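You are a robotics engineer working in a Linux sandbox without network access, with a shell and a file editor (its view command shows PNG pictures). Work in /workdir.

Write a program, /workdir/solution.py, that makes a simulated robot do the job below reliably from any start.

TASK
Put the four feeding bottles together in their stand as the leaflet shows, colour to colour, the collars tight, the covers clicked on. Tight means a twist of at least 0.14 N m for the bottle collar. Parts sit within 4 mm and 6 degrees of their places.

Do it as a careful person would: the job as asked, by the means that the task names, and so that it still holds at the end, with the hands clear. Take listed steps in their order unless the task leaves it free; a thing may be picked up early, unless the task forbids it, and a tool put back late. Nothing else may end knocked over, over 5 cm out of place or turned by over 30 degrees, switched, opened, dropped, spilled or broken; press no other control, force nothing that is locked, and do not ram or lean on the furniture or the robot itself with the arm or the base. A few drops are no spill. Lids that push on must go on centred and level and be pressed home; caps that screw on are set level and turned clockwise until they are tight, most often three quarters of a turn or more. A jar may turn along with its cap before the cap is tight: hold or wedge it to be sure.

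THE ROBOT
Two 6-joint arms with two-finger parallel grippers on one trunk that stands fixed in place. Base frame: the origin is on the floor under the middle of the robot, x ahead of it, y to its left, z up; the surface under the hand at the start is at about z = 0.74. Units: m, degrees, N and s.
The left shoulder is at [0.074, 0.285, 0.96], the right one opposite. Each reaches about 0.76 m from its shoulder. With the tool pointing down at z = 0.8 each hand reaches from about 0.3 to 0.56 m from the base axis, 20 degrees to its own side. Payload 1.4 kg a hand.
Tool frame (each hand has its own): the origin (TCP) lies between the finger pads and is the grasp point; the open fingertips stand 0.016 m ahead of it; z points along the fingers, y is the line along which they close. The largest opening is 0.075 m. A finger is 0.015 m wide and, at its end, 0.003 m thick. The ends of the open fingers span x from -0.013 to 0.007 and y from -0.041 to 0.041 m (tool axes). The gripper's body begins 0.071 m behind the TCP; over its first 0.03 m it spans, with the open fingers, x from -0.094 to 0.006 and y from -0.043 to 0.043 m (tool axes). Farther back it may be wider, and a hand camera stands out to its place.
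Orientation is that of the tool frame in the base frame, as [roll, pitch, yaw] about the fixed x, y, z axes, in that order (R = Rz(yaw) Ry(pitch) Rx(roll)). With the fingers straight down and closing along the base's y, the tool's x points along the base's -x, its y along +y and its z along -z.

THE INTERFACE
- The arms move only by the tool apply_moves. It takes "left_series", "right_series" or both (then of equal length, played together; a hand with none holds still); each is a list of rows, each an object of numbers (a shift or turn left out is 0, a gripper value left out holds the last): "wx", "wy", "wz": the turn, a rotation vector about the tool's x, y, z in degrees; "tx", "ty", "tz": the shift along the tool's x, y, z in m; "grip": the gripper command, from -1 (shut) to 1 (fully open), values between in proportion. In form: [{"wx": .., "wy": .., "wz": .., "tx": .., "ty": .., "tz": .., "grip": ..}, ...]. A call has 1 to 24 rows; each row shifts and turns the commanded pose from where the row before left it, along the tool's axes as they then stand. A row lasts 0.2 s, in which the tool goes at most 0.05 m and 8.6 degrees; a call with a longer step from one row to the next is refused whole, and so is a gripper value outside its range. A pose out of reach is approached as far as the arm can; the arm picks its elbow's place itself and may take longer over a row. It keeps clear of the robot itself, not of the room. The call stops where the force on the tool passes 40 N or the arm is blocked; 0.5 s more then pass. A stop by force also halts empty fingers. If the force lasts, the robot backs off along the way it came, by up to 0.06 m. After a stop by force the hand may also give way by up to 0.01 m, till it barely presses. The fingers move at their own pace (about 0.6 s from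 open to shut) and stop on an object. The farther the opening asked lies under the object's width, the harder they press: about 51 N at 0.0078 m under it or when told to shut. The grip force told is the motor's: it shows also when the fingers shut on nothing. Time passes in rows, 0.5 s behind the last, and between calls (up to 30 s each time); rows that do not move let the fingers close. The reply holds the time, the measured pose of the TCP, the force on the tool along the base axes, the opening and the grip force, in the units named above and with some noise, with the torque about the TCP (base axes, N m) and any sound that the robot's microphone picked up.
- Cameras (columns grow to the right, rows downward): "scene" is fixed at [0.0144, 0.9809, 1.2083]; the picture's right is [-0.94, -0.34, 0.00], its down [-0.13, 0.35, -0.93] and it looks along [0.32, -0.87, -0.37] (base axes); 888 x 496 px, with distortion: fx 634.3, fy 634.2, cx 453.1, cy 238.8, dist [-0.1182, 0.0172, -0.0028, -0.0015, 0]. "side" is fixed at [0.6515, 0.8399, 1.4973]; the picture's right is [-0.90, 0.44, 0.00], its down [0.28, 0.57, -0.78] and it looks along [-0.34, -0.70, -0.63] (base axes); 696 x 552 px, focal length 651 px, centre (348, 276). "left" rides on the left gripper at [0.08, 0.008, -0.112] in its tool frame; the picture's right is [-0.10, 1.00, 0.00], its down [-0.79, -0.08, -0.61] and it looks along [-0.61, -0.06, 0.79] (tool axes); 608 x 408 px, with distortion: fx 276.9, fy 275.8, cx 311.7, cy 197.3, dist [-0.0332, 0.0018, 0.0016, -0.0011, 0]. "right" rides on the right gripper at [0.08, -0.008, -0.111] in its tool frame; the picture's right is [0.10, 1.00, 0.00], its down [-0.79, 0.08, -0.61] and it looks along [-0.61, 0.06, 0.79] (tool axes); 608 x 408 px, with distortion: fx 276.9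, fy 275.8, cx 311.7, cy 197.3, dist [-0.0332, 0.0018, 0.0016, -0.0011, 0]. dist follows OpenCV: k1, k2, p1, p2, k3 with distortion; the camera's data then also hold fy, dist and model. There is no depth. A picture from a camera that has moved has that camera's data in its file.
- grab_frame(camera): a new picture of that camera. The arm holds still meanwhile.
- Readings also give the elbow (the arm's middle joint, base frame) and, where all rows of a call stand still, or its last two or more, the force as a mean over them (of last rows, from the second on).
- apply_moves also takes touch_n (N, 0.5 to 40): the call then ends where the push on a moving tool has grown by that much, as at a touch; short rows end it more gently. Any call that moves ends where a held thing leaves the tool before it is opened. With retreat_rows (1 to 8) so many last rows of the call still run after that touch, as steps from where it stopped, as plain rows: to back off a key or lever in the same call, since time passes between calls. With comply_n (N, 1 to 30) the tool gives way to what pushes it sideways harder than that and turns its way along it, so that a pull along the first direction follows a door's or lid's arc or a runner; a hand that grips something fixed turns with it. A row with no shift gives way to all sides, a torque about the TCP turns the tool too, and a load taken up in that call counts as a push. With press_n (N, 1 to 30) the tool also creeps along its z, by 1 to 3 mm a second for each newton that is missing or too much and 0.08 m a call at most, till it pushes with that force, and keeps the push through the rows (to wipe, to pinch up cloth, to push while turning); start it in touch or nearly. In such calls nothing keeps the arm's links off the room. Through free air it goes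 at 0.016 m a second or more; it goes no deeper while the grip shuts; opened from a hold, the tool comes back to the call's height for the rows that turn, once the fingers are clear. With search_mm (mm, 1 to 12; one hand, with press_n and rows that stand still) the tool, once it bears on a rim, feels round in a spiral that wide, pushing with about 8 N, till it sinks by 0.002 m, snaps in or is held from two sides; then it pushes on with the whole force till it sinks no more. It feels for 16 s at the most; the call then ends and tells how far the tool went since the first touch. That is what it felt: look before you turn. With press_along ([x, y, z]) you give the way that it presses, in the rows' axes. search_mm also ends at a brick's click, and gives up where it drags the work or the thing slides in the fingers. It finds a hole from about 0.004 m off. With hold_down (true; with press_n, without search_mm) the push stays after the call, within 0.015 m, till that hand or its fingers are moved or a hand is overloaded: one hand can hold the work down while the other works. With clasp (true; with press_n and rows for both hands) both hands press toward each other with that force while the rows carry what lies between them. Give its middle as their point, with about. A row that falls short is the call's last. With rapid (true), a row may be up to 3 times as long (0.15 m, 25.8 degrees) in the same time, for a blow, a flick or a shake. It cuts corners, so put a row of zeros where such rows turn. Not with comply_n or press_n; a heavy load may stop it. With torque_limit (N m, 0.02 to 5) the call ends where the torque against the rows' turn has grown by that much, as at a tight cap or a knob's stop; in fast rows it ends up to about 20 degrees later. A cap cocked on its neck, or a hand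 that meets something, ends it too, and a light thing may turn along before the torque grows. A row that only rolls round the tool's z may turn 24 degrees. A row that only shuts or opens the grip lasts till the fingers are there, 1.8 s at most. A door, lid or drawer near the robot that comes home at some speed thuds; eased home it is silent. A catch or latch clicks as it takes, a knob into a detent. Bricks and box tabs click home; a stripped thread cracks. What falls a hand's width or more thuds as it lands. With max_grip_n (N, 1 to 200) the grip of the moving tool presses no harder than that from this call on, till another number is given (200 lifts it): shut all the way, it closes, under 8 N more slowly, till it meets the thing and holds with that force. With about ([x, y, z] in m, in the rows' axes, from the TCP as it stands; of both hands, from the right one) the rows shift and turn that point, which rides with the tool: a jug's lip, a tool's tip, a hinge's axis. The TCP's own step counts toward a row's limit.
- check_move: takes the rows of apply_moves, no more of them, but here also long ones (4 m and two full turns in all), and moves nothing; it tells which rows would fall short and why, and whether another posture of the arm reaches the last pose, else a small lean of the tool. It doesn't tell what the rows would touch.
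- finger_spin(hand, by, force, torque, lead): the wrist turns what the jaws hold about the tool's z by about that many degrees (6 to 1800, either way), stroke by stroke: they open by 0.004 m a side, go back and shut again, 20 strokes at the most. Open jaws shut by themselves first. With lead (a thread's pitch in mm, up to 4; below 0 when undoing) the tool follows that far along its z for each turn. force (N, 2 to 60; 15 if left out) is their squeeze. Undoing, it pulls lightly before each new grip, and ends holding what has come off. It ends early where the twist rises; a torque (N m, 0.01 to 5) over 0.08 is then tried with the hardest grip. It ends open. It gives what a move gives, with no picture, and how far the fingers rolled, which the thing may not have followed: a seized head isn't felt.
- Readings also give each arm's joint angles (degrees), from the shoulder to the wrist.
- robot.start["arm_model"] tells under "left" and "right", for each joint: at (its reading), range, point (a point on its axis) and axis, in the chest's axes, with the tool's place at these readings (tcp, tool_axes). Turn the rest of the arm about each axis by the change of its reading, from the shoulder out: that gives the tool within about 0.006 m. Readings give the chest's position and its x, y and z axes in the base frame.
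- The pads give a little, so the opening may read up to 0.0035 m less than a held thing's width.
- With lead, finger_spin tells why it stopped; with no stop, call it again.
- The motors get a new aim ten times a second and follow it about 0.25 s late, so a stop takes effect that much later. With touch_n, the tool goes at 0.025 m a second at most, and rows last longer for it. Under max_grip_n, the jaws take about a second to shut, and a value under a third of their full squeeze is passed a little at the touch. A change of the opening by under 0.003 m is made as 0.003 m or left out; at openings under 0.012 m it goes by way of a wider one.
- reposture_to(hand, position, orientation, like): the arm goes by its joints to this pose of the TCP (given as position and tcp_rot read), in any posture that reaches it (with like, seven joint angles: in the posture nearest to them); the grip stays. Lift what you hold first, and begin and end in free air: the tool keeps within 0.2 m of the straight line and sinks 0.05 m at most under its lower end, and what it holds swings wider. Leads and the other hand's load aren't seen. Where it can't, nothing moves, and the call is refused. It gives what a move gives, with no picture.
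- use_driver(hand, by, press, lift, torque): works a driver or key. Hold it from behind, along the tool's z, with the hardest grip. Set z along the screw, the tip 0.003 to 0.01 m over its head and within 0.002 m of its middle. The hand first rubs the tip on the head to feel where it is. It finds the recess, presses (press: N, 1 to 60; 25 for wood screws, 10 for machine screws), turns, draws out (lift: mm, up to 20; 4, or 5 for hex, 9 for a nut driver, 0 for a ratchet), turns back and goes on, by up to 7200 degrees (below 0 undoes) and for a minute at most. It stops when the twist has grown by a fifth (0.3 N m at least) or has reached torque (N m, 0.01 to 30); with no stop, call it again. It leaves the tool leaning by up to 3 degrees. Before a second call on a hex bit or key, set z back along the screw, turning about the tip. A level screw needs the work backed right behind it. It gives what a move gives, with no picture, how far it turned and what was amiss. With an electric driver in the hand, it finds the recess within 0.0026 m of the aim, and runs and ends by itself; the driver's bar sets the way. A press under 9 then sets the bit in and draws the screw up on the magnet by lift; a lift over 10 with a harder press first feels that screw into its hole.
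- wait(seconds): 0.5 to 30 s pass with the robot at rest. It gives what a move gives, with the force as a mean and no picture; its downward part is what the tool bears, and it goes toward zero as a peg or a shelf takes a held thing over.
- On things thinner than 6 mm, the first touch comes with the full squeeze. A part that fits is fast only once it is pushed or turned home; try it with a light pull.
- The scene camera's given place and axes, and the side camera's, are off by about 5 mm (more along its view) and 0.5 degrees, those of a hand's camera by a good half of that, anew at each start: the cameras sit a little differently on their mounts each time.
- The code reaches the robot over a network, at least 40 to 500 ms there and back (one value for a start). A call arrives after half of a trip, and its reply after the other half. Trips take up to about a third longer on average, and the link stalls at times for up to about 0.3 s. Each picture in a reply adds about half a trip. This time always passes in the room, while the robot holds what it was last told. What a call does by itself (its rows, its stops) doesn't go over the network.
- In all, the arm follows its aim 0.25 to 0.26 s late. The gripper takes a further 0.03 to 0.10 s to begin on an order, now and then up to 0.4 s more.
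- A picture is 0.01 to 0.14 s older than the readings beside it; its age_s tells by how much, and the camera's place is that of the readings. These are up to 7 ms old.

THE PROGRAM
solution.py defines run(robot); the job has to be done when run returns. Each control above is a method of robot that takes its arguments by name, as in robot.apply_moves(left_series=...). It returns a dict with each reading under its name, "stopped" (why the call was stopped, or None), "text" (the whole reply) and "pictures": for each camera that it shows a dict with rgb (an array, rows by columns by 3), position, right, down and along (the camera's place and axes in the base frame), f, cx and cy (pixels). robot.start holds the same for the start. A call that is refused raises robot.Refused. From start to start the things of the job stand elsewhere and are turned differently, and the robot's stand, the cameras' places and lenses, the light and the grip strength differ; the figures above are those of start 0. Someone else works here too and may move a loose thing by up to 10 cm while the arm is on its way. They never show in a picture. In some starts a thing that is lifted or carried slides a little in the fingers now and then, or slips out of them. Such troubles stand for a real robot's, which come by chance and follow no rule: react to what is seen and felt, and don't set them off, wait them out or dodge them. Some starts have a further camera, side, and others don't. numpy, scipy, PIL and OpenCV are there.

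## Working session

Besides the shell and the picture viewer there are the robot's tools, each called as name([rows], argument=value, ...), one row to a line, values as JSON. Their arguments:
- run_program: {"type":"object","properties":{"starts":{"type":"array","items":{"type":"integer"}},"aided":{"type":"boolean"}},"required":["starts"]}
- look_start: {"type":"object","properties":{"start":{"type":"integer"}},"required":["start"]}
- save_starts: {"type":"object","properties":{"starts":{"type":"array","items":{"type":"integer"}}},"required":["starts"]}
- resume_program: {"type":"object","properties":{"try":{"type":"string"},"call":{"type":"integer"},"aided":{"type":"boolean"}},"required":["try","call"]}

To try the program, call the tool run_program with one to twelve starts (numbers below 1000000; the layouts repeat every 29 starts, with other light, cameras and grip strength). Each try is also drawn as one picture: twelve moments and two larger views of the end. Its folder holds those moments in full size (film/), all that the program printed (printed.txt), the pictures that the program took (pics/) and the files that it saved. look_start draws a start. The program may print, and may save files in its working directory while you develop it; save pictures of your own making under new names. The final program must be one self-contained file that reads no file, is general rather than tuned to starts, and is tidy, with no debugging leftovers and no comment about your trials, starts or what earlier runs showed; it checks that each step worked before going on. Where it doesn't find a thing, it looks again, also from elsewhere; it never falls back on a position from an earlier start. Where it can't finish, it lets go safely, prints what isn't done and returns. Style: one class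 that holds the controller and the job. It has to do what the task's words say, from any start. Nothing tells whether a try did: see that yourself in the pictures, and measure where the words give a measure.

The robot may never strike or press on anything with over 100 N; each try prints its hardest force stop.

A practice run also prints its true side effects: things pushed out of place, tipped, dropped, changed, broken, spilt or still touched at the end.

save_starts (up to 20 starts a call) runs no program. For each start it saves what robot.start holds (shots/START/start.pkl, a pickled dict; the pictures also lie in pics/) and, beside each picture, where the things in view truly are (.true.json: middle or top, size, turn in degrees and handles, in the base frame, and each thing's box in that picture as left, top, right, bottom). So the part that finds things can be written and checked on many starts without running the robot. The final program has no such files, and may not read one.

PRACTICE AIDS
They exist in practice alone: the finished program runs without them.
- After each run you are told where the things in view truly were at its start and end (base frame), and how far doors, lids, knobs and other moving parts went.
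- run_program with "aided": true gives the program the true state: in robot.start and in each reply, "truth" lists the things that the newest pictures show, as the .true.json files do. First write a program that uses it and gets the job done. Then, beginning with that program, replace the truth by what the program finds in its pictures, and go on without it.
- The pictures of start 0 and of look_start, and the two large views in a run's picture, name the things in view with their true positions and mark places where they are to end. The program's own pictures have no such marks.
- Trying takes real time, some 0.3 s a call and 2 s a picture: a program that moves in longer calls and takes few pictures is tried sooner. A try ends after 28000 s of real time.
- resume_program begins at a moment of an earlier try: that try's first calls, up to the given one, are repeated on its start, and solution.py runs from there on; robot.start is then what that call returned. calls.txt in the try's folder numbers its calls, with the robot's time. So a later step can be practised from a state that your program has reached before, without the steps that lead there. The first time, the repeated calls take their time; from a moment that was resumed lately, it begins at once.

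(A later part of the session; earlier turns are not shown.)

View /workdir/v/a.png

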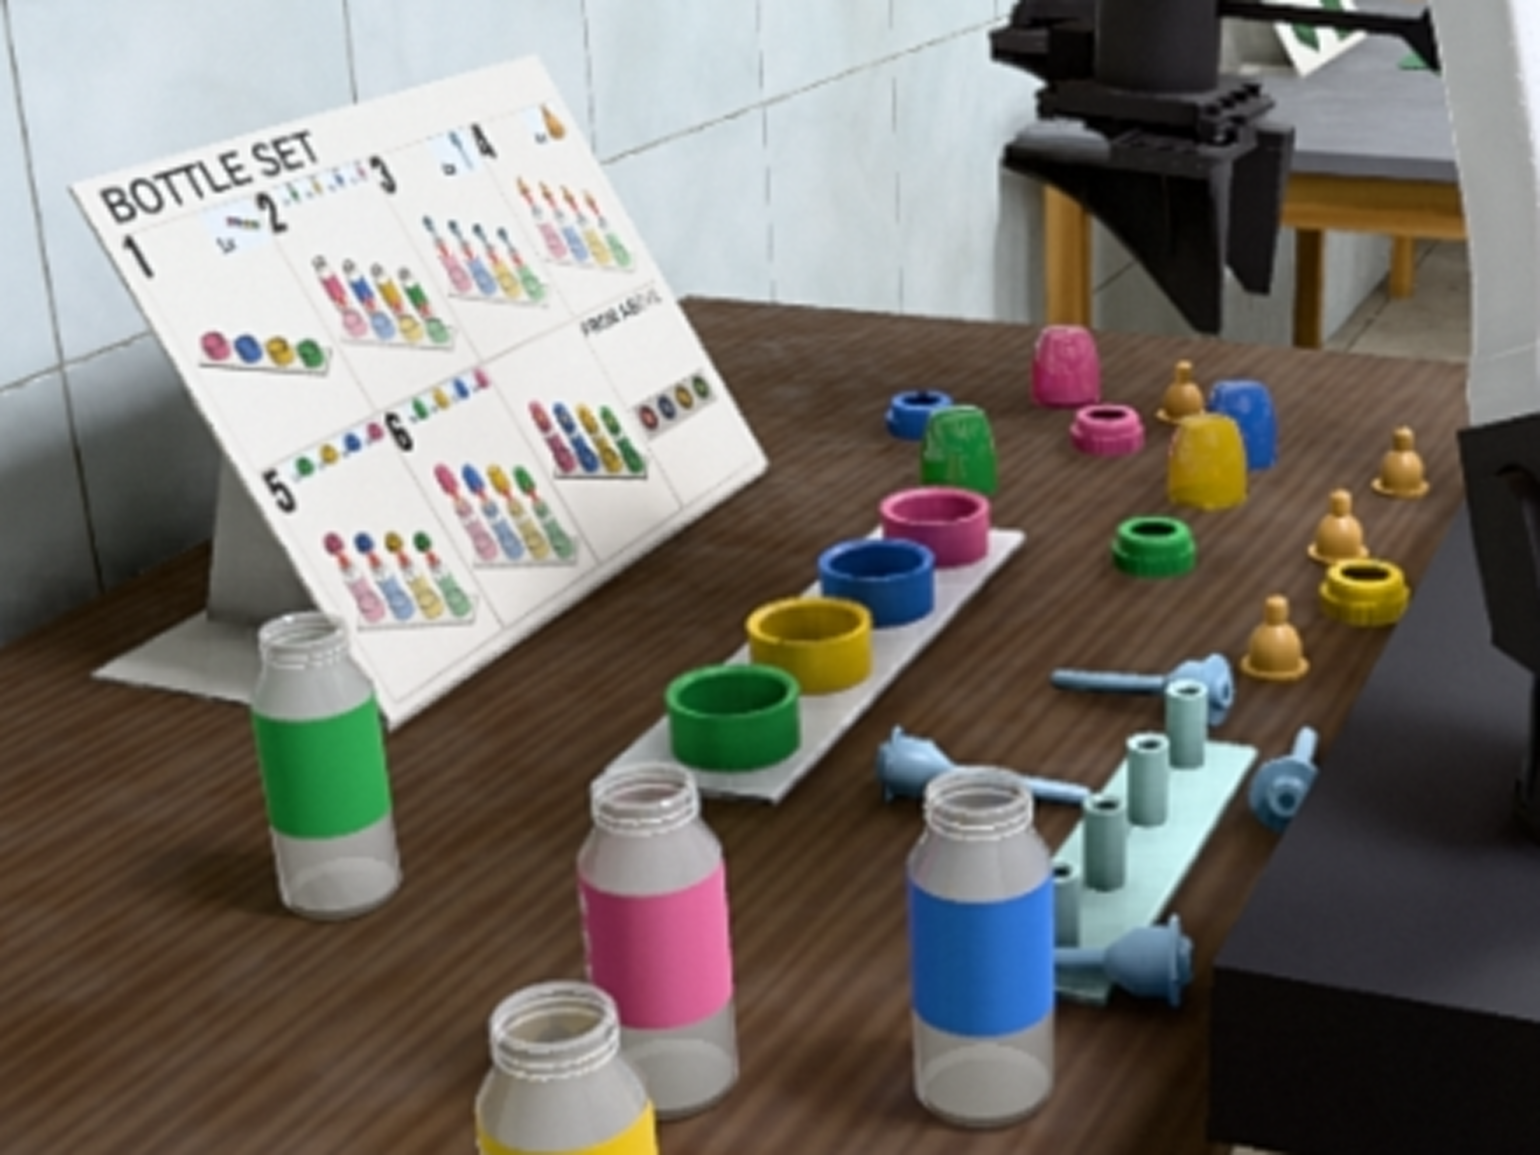

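View /workdir/v/b.png

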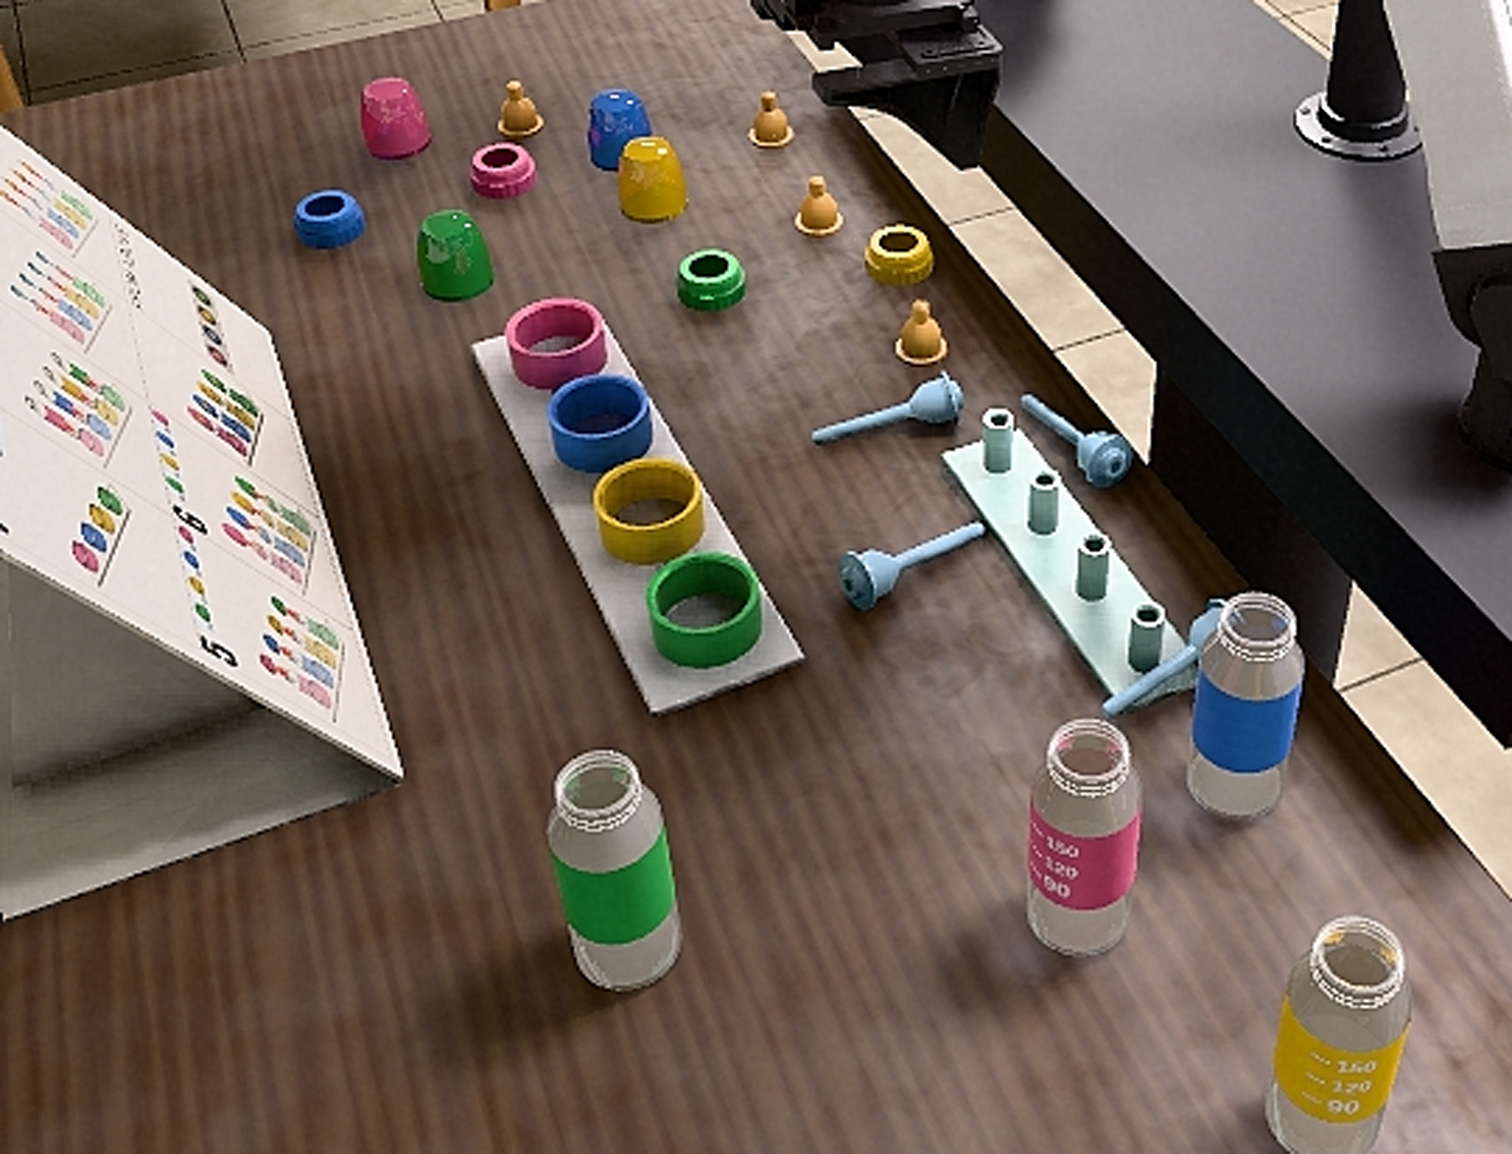

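View /workdir/v/c.png

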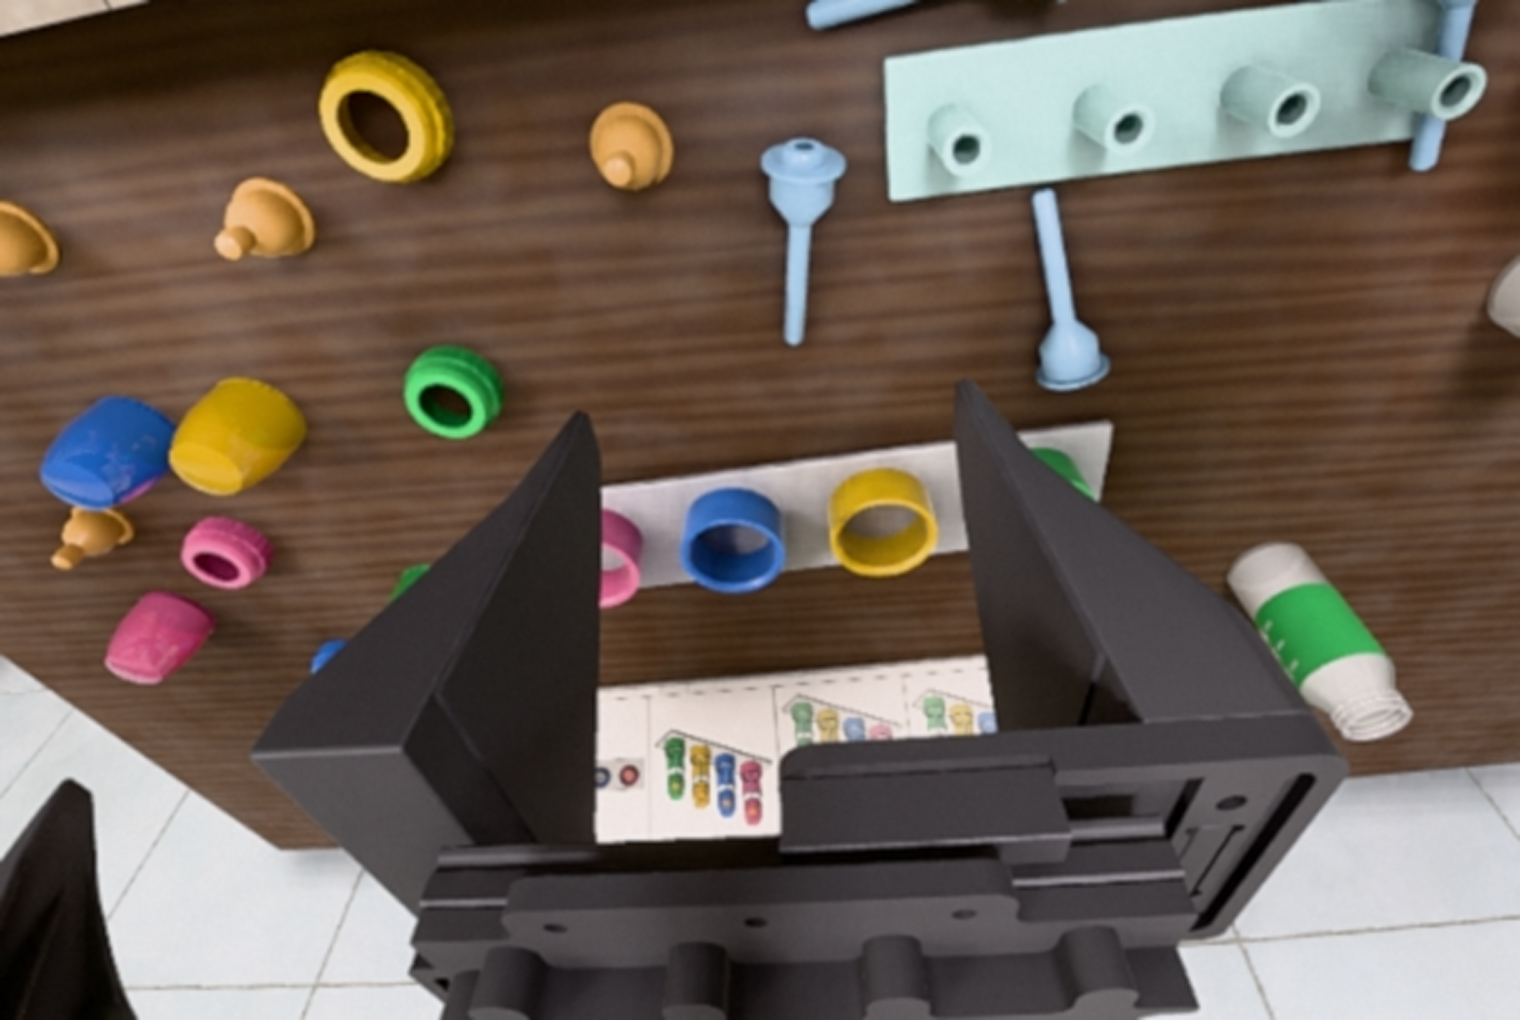

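```bash
cd /workdir; cat > tools/mont.py <<'E'
import sys,cv2,numpy as np
def mont(ims,cols,w=None):
    if w: ims=[cv2.resize(i,(w,int(i.shape[0]*w/i.shape[1])),interpolation=cv2.INTER_AREA if w<i.shape[1] else cv2.INTER_CUBIC) for i in ims]
    H=max(i.shape[0] for i in ims);W=max(i.shape[1] for i in ims)
    rows=(len(ims)+cols-1)//cols
    o=np.zeros((rows*H,cols*W,3),np.uint8)
    for k,i in enumerate(ims):
        o[(k//cols)*H:(k//cols)*H+i.shape[0],(k%cols)*W:(k%cols)*W+i.shape[1]]=i
    return o
if __name__=='__main__':
    out,cols,w=sys.argv[1],int(sys.argv[2]),int(sys.argv[3])
    ims=[]
    for f in sys.argv[4:]:
        i=cv2.imread(f); 
        cv2.putText(i,f[-28:],(4,16),0,0.55,(0,0,0),3);cv2.putText(i,f[-28:],(4,16),0,0.55,(0,255,255),1)
        ims.append(i)
    cv2.imwrite(out,mont(ims,cols,w))
E
python3 tools/mont.py v/a.png 3 640 shots/{1..9}/pics/000_side.png
python3 tools/mont.py v/b.png 3 640 shots/{1..9}/pics/000_scene.png
python3 - <<'E'
import json,glob,pickle
for s in range(29):
    st=pickle.load(open(f'shots/{s}/start.pkl','rb'))
    T={}
    for f in glob.glob(f'shots/{s}/pics/*.true.json'):
        for t in json.load(open(f))['things']:
            T[(t['name'],tuple(t['centre']))]=t
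    print(s,st['left_position'],st['right_position'],st['chest position'],[(c,p['rgb'].shape[:2],p['position'].round(2).tolist()) for c,p in st['pictures'].items() if c in('scene','side')])
    if s<4:
      for k in sorted(T): t=T[k];print('   ',t['name'],t['centre'],t['size'],t['yaw'],t['tilt'],t['foot_top_z'])
E
```

```text
0 [0.2728, 0.0211, 0.9613] [0.3977, -0.3006, 0.9591] [-0.0, 0.0001, 0.9601] [('scene', (496, 888), [0.01, 0.98, 1.21]), ('side', (552, 696), [0.65, 0.84, 1.5])]
    bottle collar [0.461, -0.371, 0.75] [0.048, 0.048, 0.021] 150.0 0 [0.74, 0.761]
    bottle collar [0.592, -0.362, 0.75] [0.048, 0.048, 0.021] -1.0 0 [0.74, 0.761]
    bottle stand [0.485, 0.007, 0.758] [0.36, 0.088, 0.036] 92.0 0 [0.74, 0.776]
    feeding bottle [0.267, 0.358, 0.802] [0.05, 0.05, 0.124] 8.0 0 [0.74, 0.864]
    feeding bottle [0.33, 0.531, 0.802] [0.05, 0.05, 0.124] 142.0 0 [0.74, 0.864]
    feeding bottle [0.377, 0.393, 0.802] [0.05, 0.05, 0.124] 113.0 0 [0.74, 0.864]
    feeding bottle [0.578, 0.316, 0.802] [0.05, 0.05, 0.124] 16.0 0 [0.74, 0.864]
    latex teat [0.255, -0.343, 0.76] [0.034, 0.033, 0.04] -34.0 0 [0.74, 0.78]
    latex teat [0.261, -0.043, 0.76] [0.034, 0.033, 0.04] -26.0 0 [0.74, 0.78]
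    latex teat [0.266, -0.214, 0.76] [0.034, 0.033, 0.04] -95.0 0 [0.74, 0.78]
    latex teat [0.429, -0.444, 0.76] [0.034, 0.033, 0.04] -121.0 0 [0.74, 0.78]
    teat cover [0.522, -0.462, 0.765] [0.049, 0.049, 0.051] -146.0 0 [0.74, 0.791]
    vent tube [0.218, 0.085, 0.751] [0.034, 0.034, 0.098] -172.0 82 [0.727, 0.775]
    vent tube [0.261, 0.285, 0.755] [0.034, 0.034, 0.098] -76.0 87 [0.732, 0.777]
    vent tube [0.315, 0.022, 0.751] [0.034, 0.034, 0.098] -99.0 82 [0.727, 0.775]
    vent tube [0.35, 0.144, 0.751] [0.034, 0.034, 0.098] 105.0 82 [0.724, 0.778]
1 [0.311, 0.3711, 0.98] [0.3285, -0.375, 0.9599] [-0.0001, -0.0, 0.96] [('scene', (496, 888), [0.81, 0.82, 1.25]), ('side', (552, 696), [-0.06, -1.14, 1.63])]
    bottle collar [0.28, -0.205, 0.75] [0.048, 0.048, 0.021] 126.0 0 [0.74, 0.761]
    bottle collar [0.464, -0.293, 0.75] [0.048, 0.048, 0.021] 1.0 0 [0.74, 0.761]
    bottle stand [0.426, -0.05, 0.758] [0.36, 0.088, 0.036] -90.0 0 [0.74, 0.776]
    feeding bottle [0.46, 0.459, 0.802] [0.05, 0.05, 0.124] 23.0 0 [0.74, 0.864]
    feeding bottle [0.48, 0.2, 0.802] [0.05, 0.05, 0.124] 110.0 0 [0.74, 0.864]
    feeding bottle [0.609, 0.069, 0.802] [0.05, 0.05, 0.124] 44.0 0 [0.74, 0.864]
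    feeding bottle [0.639, 0.338, 0.802] [0.05, 0.05, 0.124] -96.0 0 [0.74, 0.864]
    latex teat [0.277, -0.291, 0.76] [0.034, 0.033, 0.04] 6.0 0 [0.74, 0.78]
    latex teat [0.279, -0.457, 0.76] [0.034, 0.033, 0.04] 91.0 0 [0.74, 0.78]
    latex teat [0.315, -0.388, 0.76] [0.034, 0.033, 0.04] -75.0 0 [0.74, 0.78]
    latex teat [0.406, -0.595, 0.76] [0.034, 0.033, 0.04] -59.0 0 [0.74, 0.78]
    teat cover [0.618, -0.181, 0.765] [0.049, 0.049, 0.051] 101.0 0 [0.74, 0.791]
    vent tube [0.195, -0.168, 0.751] [0.034, 0.034, 0.098] 176.0 82 [0.727, 0.775]
    vent tube [0.211, 0.203, 0.75] [0.034, 0.034, 0.098] 123.0 81 [0.723, 0.778]
    vent tube [0.551, 0.047, 0.751] [0.034, 0.034, 0.098] -105.0 82 [0.727, 0.775]
    vent tube [0.556, -0.009, 0.751] [0.034, 0.034, 0.098] 95.0 82 [0.727, 0.775]
2 [0.3056, 0.1342, 1.0061] [0.2578, -0.0903, 1.0232] [-0.0001, -0.0, 0.96] [('scene', (496, 888), [0.23, -0.86, 1.27]), ('side', (552, 696), [0.88, 0.78, 1.51])]
    bottle collar [0.281, -0.186, 0.75] [0.048, 0.048, 0.021] 100.0 0 [0.74, 0.761]
    bottle collar [0.387, -0.265, 0.75] [0.048, 0.048, 0.021] 88.0 0 [0.74, 0.761]
    bottle stand [0.488, 0.067, 0.758] [0.36, 0.088, 0.036] -83.0 0 [0.74, 0.776]
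    feeding bottle [0.374, 0.444, 0.802] [0.05, 0.05, 0.124] -87.0 0 [0.74, 0.864]
    feeding bottle [0.432, 0.349, 0.802] [0.05, 0.05, 0.124] 82.0 0 [0.74, 0.864]
    feeding bottle [0.497, 0.523, 0.802] [0.05, 0.05, 0.124] 11.0 0 [0.74, 0.864]
    feeding bottle [0.61, 0.367, 0.802] [0.05, 0.05, 0.124] -27.0 0 [0.74, 0.864]
    latex teat [0.303, -0.374, 0.76] [0.034, 0.033, 0.04] -10.0 0 [0.74, 0.78]
    latex teat [0.385, 0.278, 0.76] [0.034, 0.033, 0.04] -90.0 0 [0.74, 0.78]
    latex teat [0.562, -0.152, 0.76] [0.034, 0.033, 0.04] 174.0 0 [0.74, 0.78]
    latex teat [0.742, -0.169, 0.76] [0.034, 0.033, 0.04] -61.0 0 [0.74, 0.78]
    teat cover [0.637, -0.125, 0.765] [0.049, 0.049, 0.051] 1.0 0 [0.74, 0.791]
    vent tube [0.357, 0.058, 0.751] [0.034, 0.034, 0.098] 148.0 82 [0.727, 0.775]
    vent tube [0.357, 0.338, 0.751] [0.034, 0.034, 0.098] -147.0 82 [0.724, 0.778]
    vent tube [0.613, 0.006, 0.751] [0.034, 0.034, 0.098] 68.0 82 [0.727, 0.775]
    vent tube [0.658, 0.284, 0.751] [0.034, 0.034, 0.098] -93.0 82 [0.727, 0.775]
3 [0.3018, 0.1419, 1.0026] [0.2722, -0.4488, 0.9586] [-0.0, -0.0, 0.9599] [('scene', (496, 888), [0.07, 0.96, 1.25]), ('side', (552, 696), [0.82, -0.56, 1.53])]
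    bottle collar [0.345, -0.258, 0.75] [0.048, 0.048, 0.021] -89.0 0 [0.74, 0.761]
    bottle collar [0.346, -0.398, 0.75] [0.048, 0.048, 0.021] -3.0 0 [0.74, 0.761]
    bottle stand [0.44, 0.038, 0.758] [0.36, 0.088, 0.036] -88.0 0 [0.74, 0.776]
    feeding bottle [0.325, 0.442, 0.802] [0.05, 0.05, 0.124] 176.0 0 [0.74, 0.864]
    feeding bottle [0.479, 0.53, 0.802] [0.05, 0.05, 0.124] -6.0 0 [0.74, 0.864]
    feeding bottle [0.566, 0.337, 0.802] [0.05, 0.05, 0.124] 174.0 0 [0.74, 0.864]
    feeding bottle [0.568, 0.184, 0.802] [0.05, 0.05, 0.124] 39.0 0 [0.74, 0.864]
    latex teat [0.337, 0.009, 0.76] [0.034, 0.033, 0.04] 25.0 0 [0.74, 0.78]
    latex teat [0.543, 0.109, 0.76] [0.034, 0.033, 0.04] 129.0 0 [0.74, 0.78]
    latex teat [0.555, -0.149, 0.76] [0.034, 0.033, 0.04] 66.0 0 [0.74, 0.78]
    latex teat [0.663, -0.147, 0.76] [0.034, 0.033, 0.04] 168.0 0 [0.74, 0.78]
    teat cover [0.476, -0.214, 0.765] [0.049, 0.049, 0.051] -95.0 0 [0.74, 0.791]
    vent tube [0.244, 0.217, 0.755] [0.034, 0.034, 0.098] -61.0 87 [0.732, 0.777]
    vent tube [0.267, 0.356, 0.751] [0.034, 0.034, 0.098] -49.0 82 [0.727, 0.775]
    vent tube [0.326, 0.187, 0.755] [0.034, 0.034, 0.098] -34.0 87 [0.732, 0.777]
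    vent tube [0.421, 0.355, 0.751] [0.034, 0.034, 0.098] -65.0 82 [0.727, 0.775]
4 [0.3125, 0.1147, 0.9612] [0.3121, -0.1197, 0.9605] [0.0001, -0.0, 0.9599] [('scene', (496, 888), [0.16, -0.94, 1.1]), ('side', (552, 696), [0.85, -0.43, 1.69])]
5 [0.2538, 0.1022, 1.0157] [0.3293, -0.2152, 0.9605] [0.0, 0.0, 0.9599] [('scene', (496, 888), [0.14, 0.88, 1.32]), ('side', (552, 696), [0.69, 0.72, 1.54])]
6 [0.2725, 0.0034, 0.9613] [0.3989, -0.3029, 0.9576] [0.0002, -0.0001, 0.9599] [('scene', (496, 888), [0.16, 0.85, 1.09]), ('side', (552, 696), [0.82, 0.59, 1.49])]
7 [0.2611, 0.0818, 1.0045] [0.3742, -0.2202, 0.9589] [0.0, 0.0, 0.9601] [('scene', (496, 888), [0.09, 0.83, 1.22]), ('side', (552, 696), [0.81, 0.53, 1.6])]
8 [0.342, 0.1943, 0.9588] [0.2745, -0.4493, 0.9911] [-0.0001, -0.0001, 0.9601] [('scene', (496, 888), [-0.26, 1.13, 1.26]), ('side', (552, 696), [0.74, -0.71, 1.53])]
9 [0.3244, 0.0803, 0.96] [0.3981, -0.2982, 0.9587] [-0.0001, 0.0001, 0.9597] [('scene', (496, 888), [0.44, -1.01, 1.11]), ('side', (552, 696), [0.17, 0.2, 1.85])]
10 [0.3101, 0.1212, 0.9599] [0.3433, -0.1949, 0.9595] [-0.0, 0.0001, 0.9601] [('scene', (496, 888), [0.15, -0.82, 1.12]), ('side', (552, 696), [0.6, 0.89, 1.46])]
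11 [0.2704, 0.0408, 0.9603] [0.3071, -0.2472, 0.98] [0.0001, -0.0002, 0.9599] [('scene', (496, 888), [-0.05, 1.08, 1.34]), ('side', (552, 696), [0.0, -1.2, 1.61])]
12 [0.314, 0.1125, 0.961] [0.3291, -0.217, 0.9992] [0.0, -0.0001, 0.9601] [('scene', (496, 888), [0.38, 0.95, 1.19]), ('side', (552, 696), [0.82, 0.62, 2.02])]
13 [0.3409, 0.1976, 0.9606] [0.32, -0.0916, 0.9603] [-0.0, 0.0001, 0.9599] [('scene', (496, 888), [0.07, 1.02, 1.09]), ('side', (552, 696), [0.79, -0.68, 1.42])]
14 [0.2422, 0.4873, 0.9595] [0.2794, -0.4377, 0.9921] [0.0001, -0.0001, 0.9599] [('scene', (496, 888), [0.63, -0.78, 1.31]), ('side', (552, 696), [0.04, 0.91, 1.46])]
15 [0.3548, 0.1721, 0.9596] [0.3182, -0.1029, 0.9601] [-0.0001, 0.0, 0.9599] [('scene', (496, 888), [0.13, -0.83, 1.08]), ('side', (552, 696), [0.23, 0.84, 1.41])]
16 [0.3062, 0.1319, 0.9797] [0.3066, -0.2988, 0.9797] [-0.0, -0.0002, 0.96] [('scene', (496, 888), [0.24, 0.88, 1.21]), ('side', (552, 696), [0.69, -0.75, 1.42])]
17 [0.2789, 0.4364, 0.9586] [0.3208, -0.2308, 0.9889] [-0.0001, -0.0, 0.96] [('scene', (496, 888), [0.03, -0.9, 1.25]), ('side', (552, 696), [0.84, 0.81, 1.86])]
18 [0.2565, 0.4676, 0.9594] [0.2534, -0.098, 1.012] [-0.0001, 0.0002, 0.96] [('scene', (496, 888), [-0.28, -1.04, 1.31]), ('side', (552, 696), [0.22, -0.54, 1.69])]
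19 [0.2726, 0.4494, 0.9578] [0.3393, -0.2015, 0.9596] [-0.0001, 0.0, 0.96] [('scene', (496, 888), [0.03, -0.84, 1.16]), ('side', (552, 696), [-0.35, -0.84, 2.23])]
20 [0.333, 0.2082, 0.9581] [0.2885, -0.4231, 0.9581] [-0.0, -0.0002, 0.9599] [('scene', (496, 888), [0.26, 1.05, 1.18]), ('side', (552, 696), [0.77, -0.76, 1.42])]
21 [0.2471, 0.479, 1.0028] [0.258, -0.0865, 1.0102] [-0.0002, 0.0001, 0.9599] [('scene', (496, 888), [-0.03, -1.14, 1.11]), ('side', (552, 696), [0.24, -0.65, 1.54])]
22 [0.3103, 0.1218, 0.96] [0.3074, -0.1277, 0.9599] [0.0001, -0.0002, 0.96] [('scene', (496, 888), [-0.04, 0.94, 1.17]), ('side', (552, 696), [0.73, 1.13, 1.63])]
23 [0.259, 0.4617, 1.0016] [0.3517, -0.1781, 0.9592] [0.0, -0.0002, 0.9601] [('scene', (496, 888), [0.11, -1.17, 1.28]), ('side', (552, 696), [0.82, 1.18, 1.7])]
24 [0.2854, 0.1749, 1.001] [0.3056, -0.1348, 0.9897] [-0.0, -0.0, 0.96] [('scene', (496, 888), [0.05, 0.9, 1.23]), ('side', (552, 696), [0.77, 1.03, 1.73])]
25 [0.2871, 0.425, 0.9575] [0.3981, -0.3007, 0.9578] [-0.0001, -0.0001, 0.96] [('scene', (496, 888), [0.27, -1.05, 1.07]), ('side', (552, 696), [-0.36, 0.62, 1.83])]
26 [0.3152, 0.3521, 0.9563] [0.2761, -0.3551, 0.9606] [-0.0, 0.0001, 0.9599] [('scene', (496, 888), [0.7, -0.98, 1.2]), ('side', (552, 696), [-0.2, -1.17, 2.2])]
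27 [0.2728, 0.4451, 0.9983] [0.2936, -0.1597, 1.0174] [-0.0001, -0.0001, 0.9599] [('scene', (496, 888), [0.11, -0.92, 1.16]), ('side', (552, 696), [0.82, 0.41, 1.7])]
28 [0.2962, 0.1547, 0.9841] [0.3238, -0.0873, 0.9593] [-0.0001, -0.0, 0.9602] [('scene', (496, 888), [0.37, 1.07, 1.1]), ('side', (552, 696), [0.12, 1.13, 1.72])]
```

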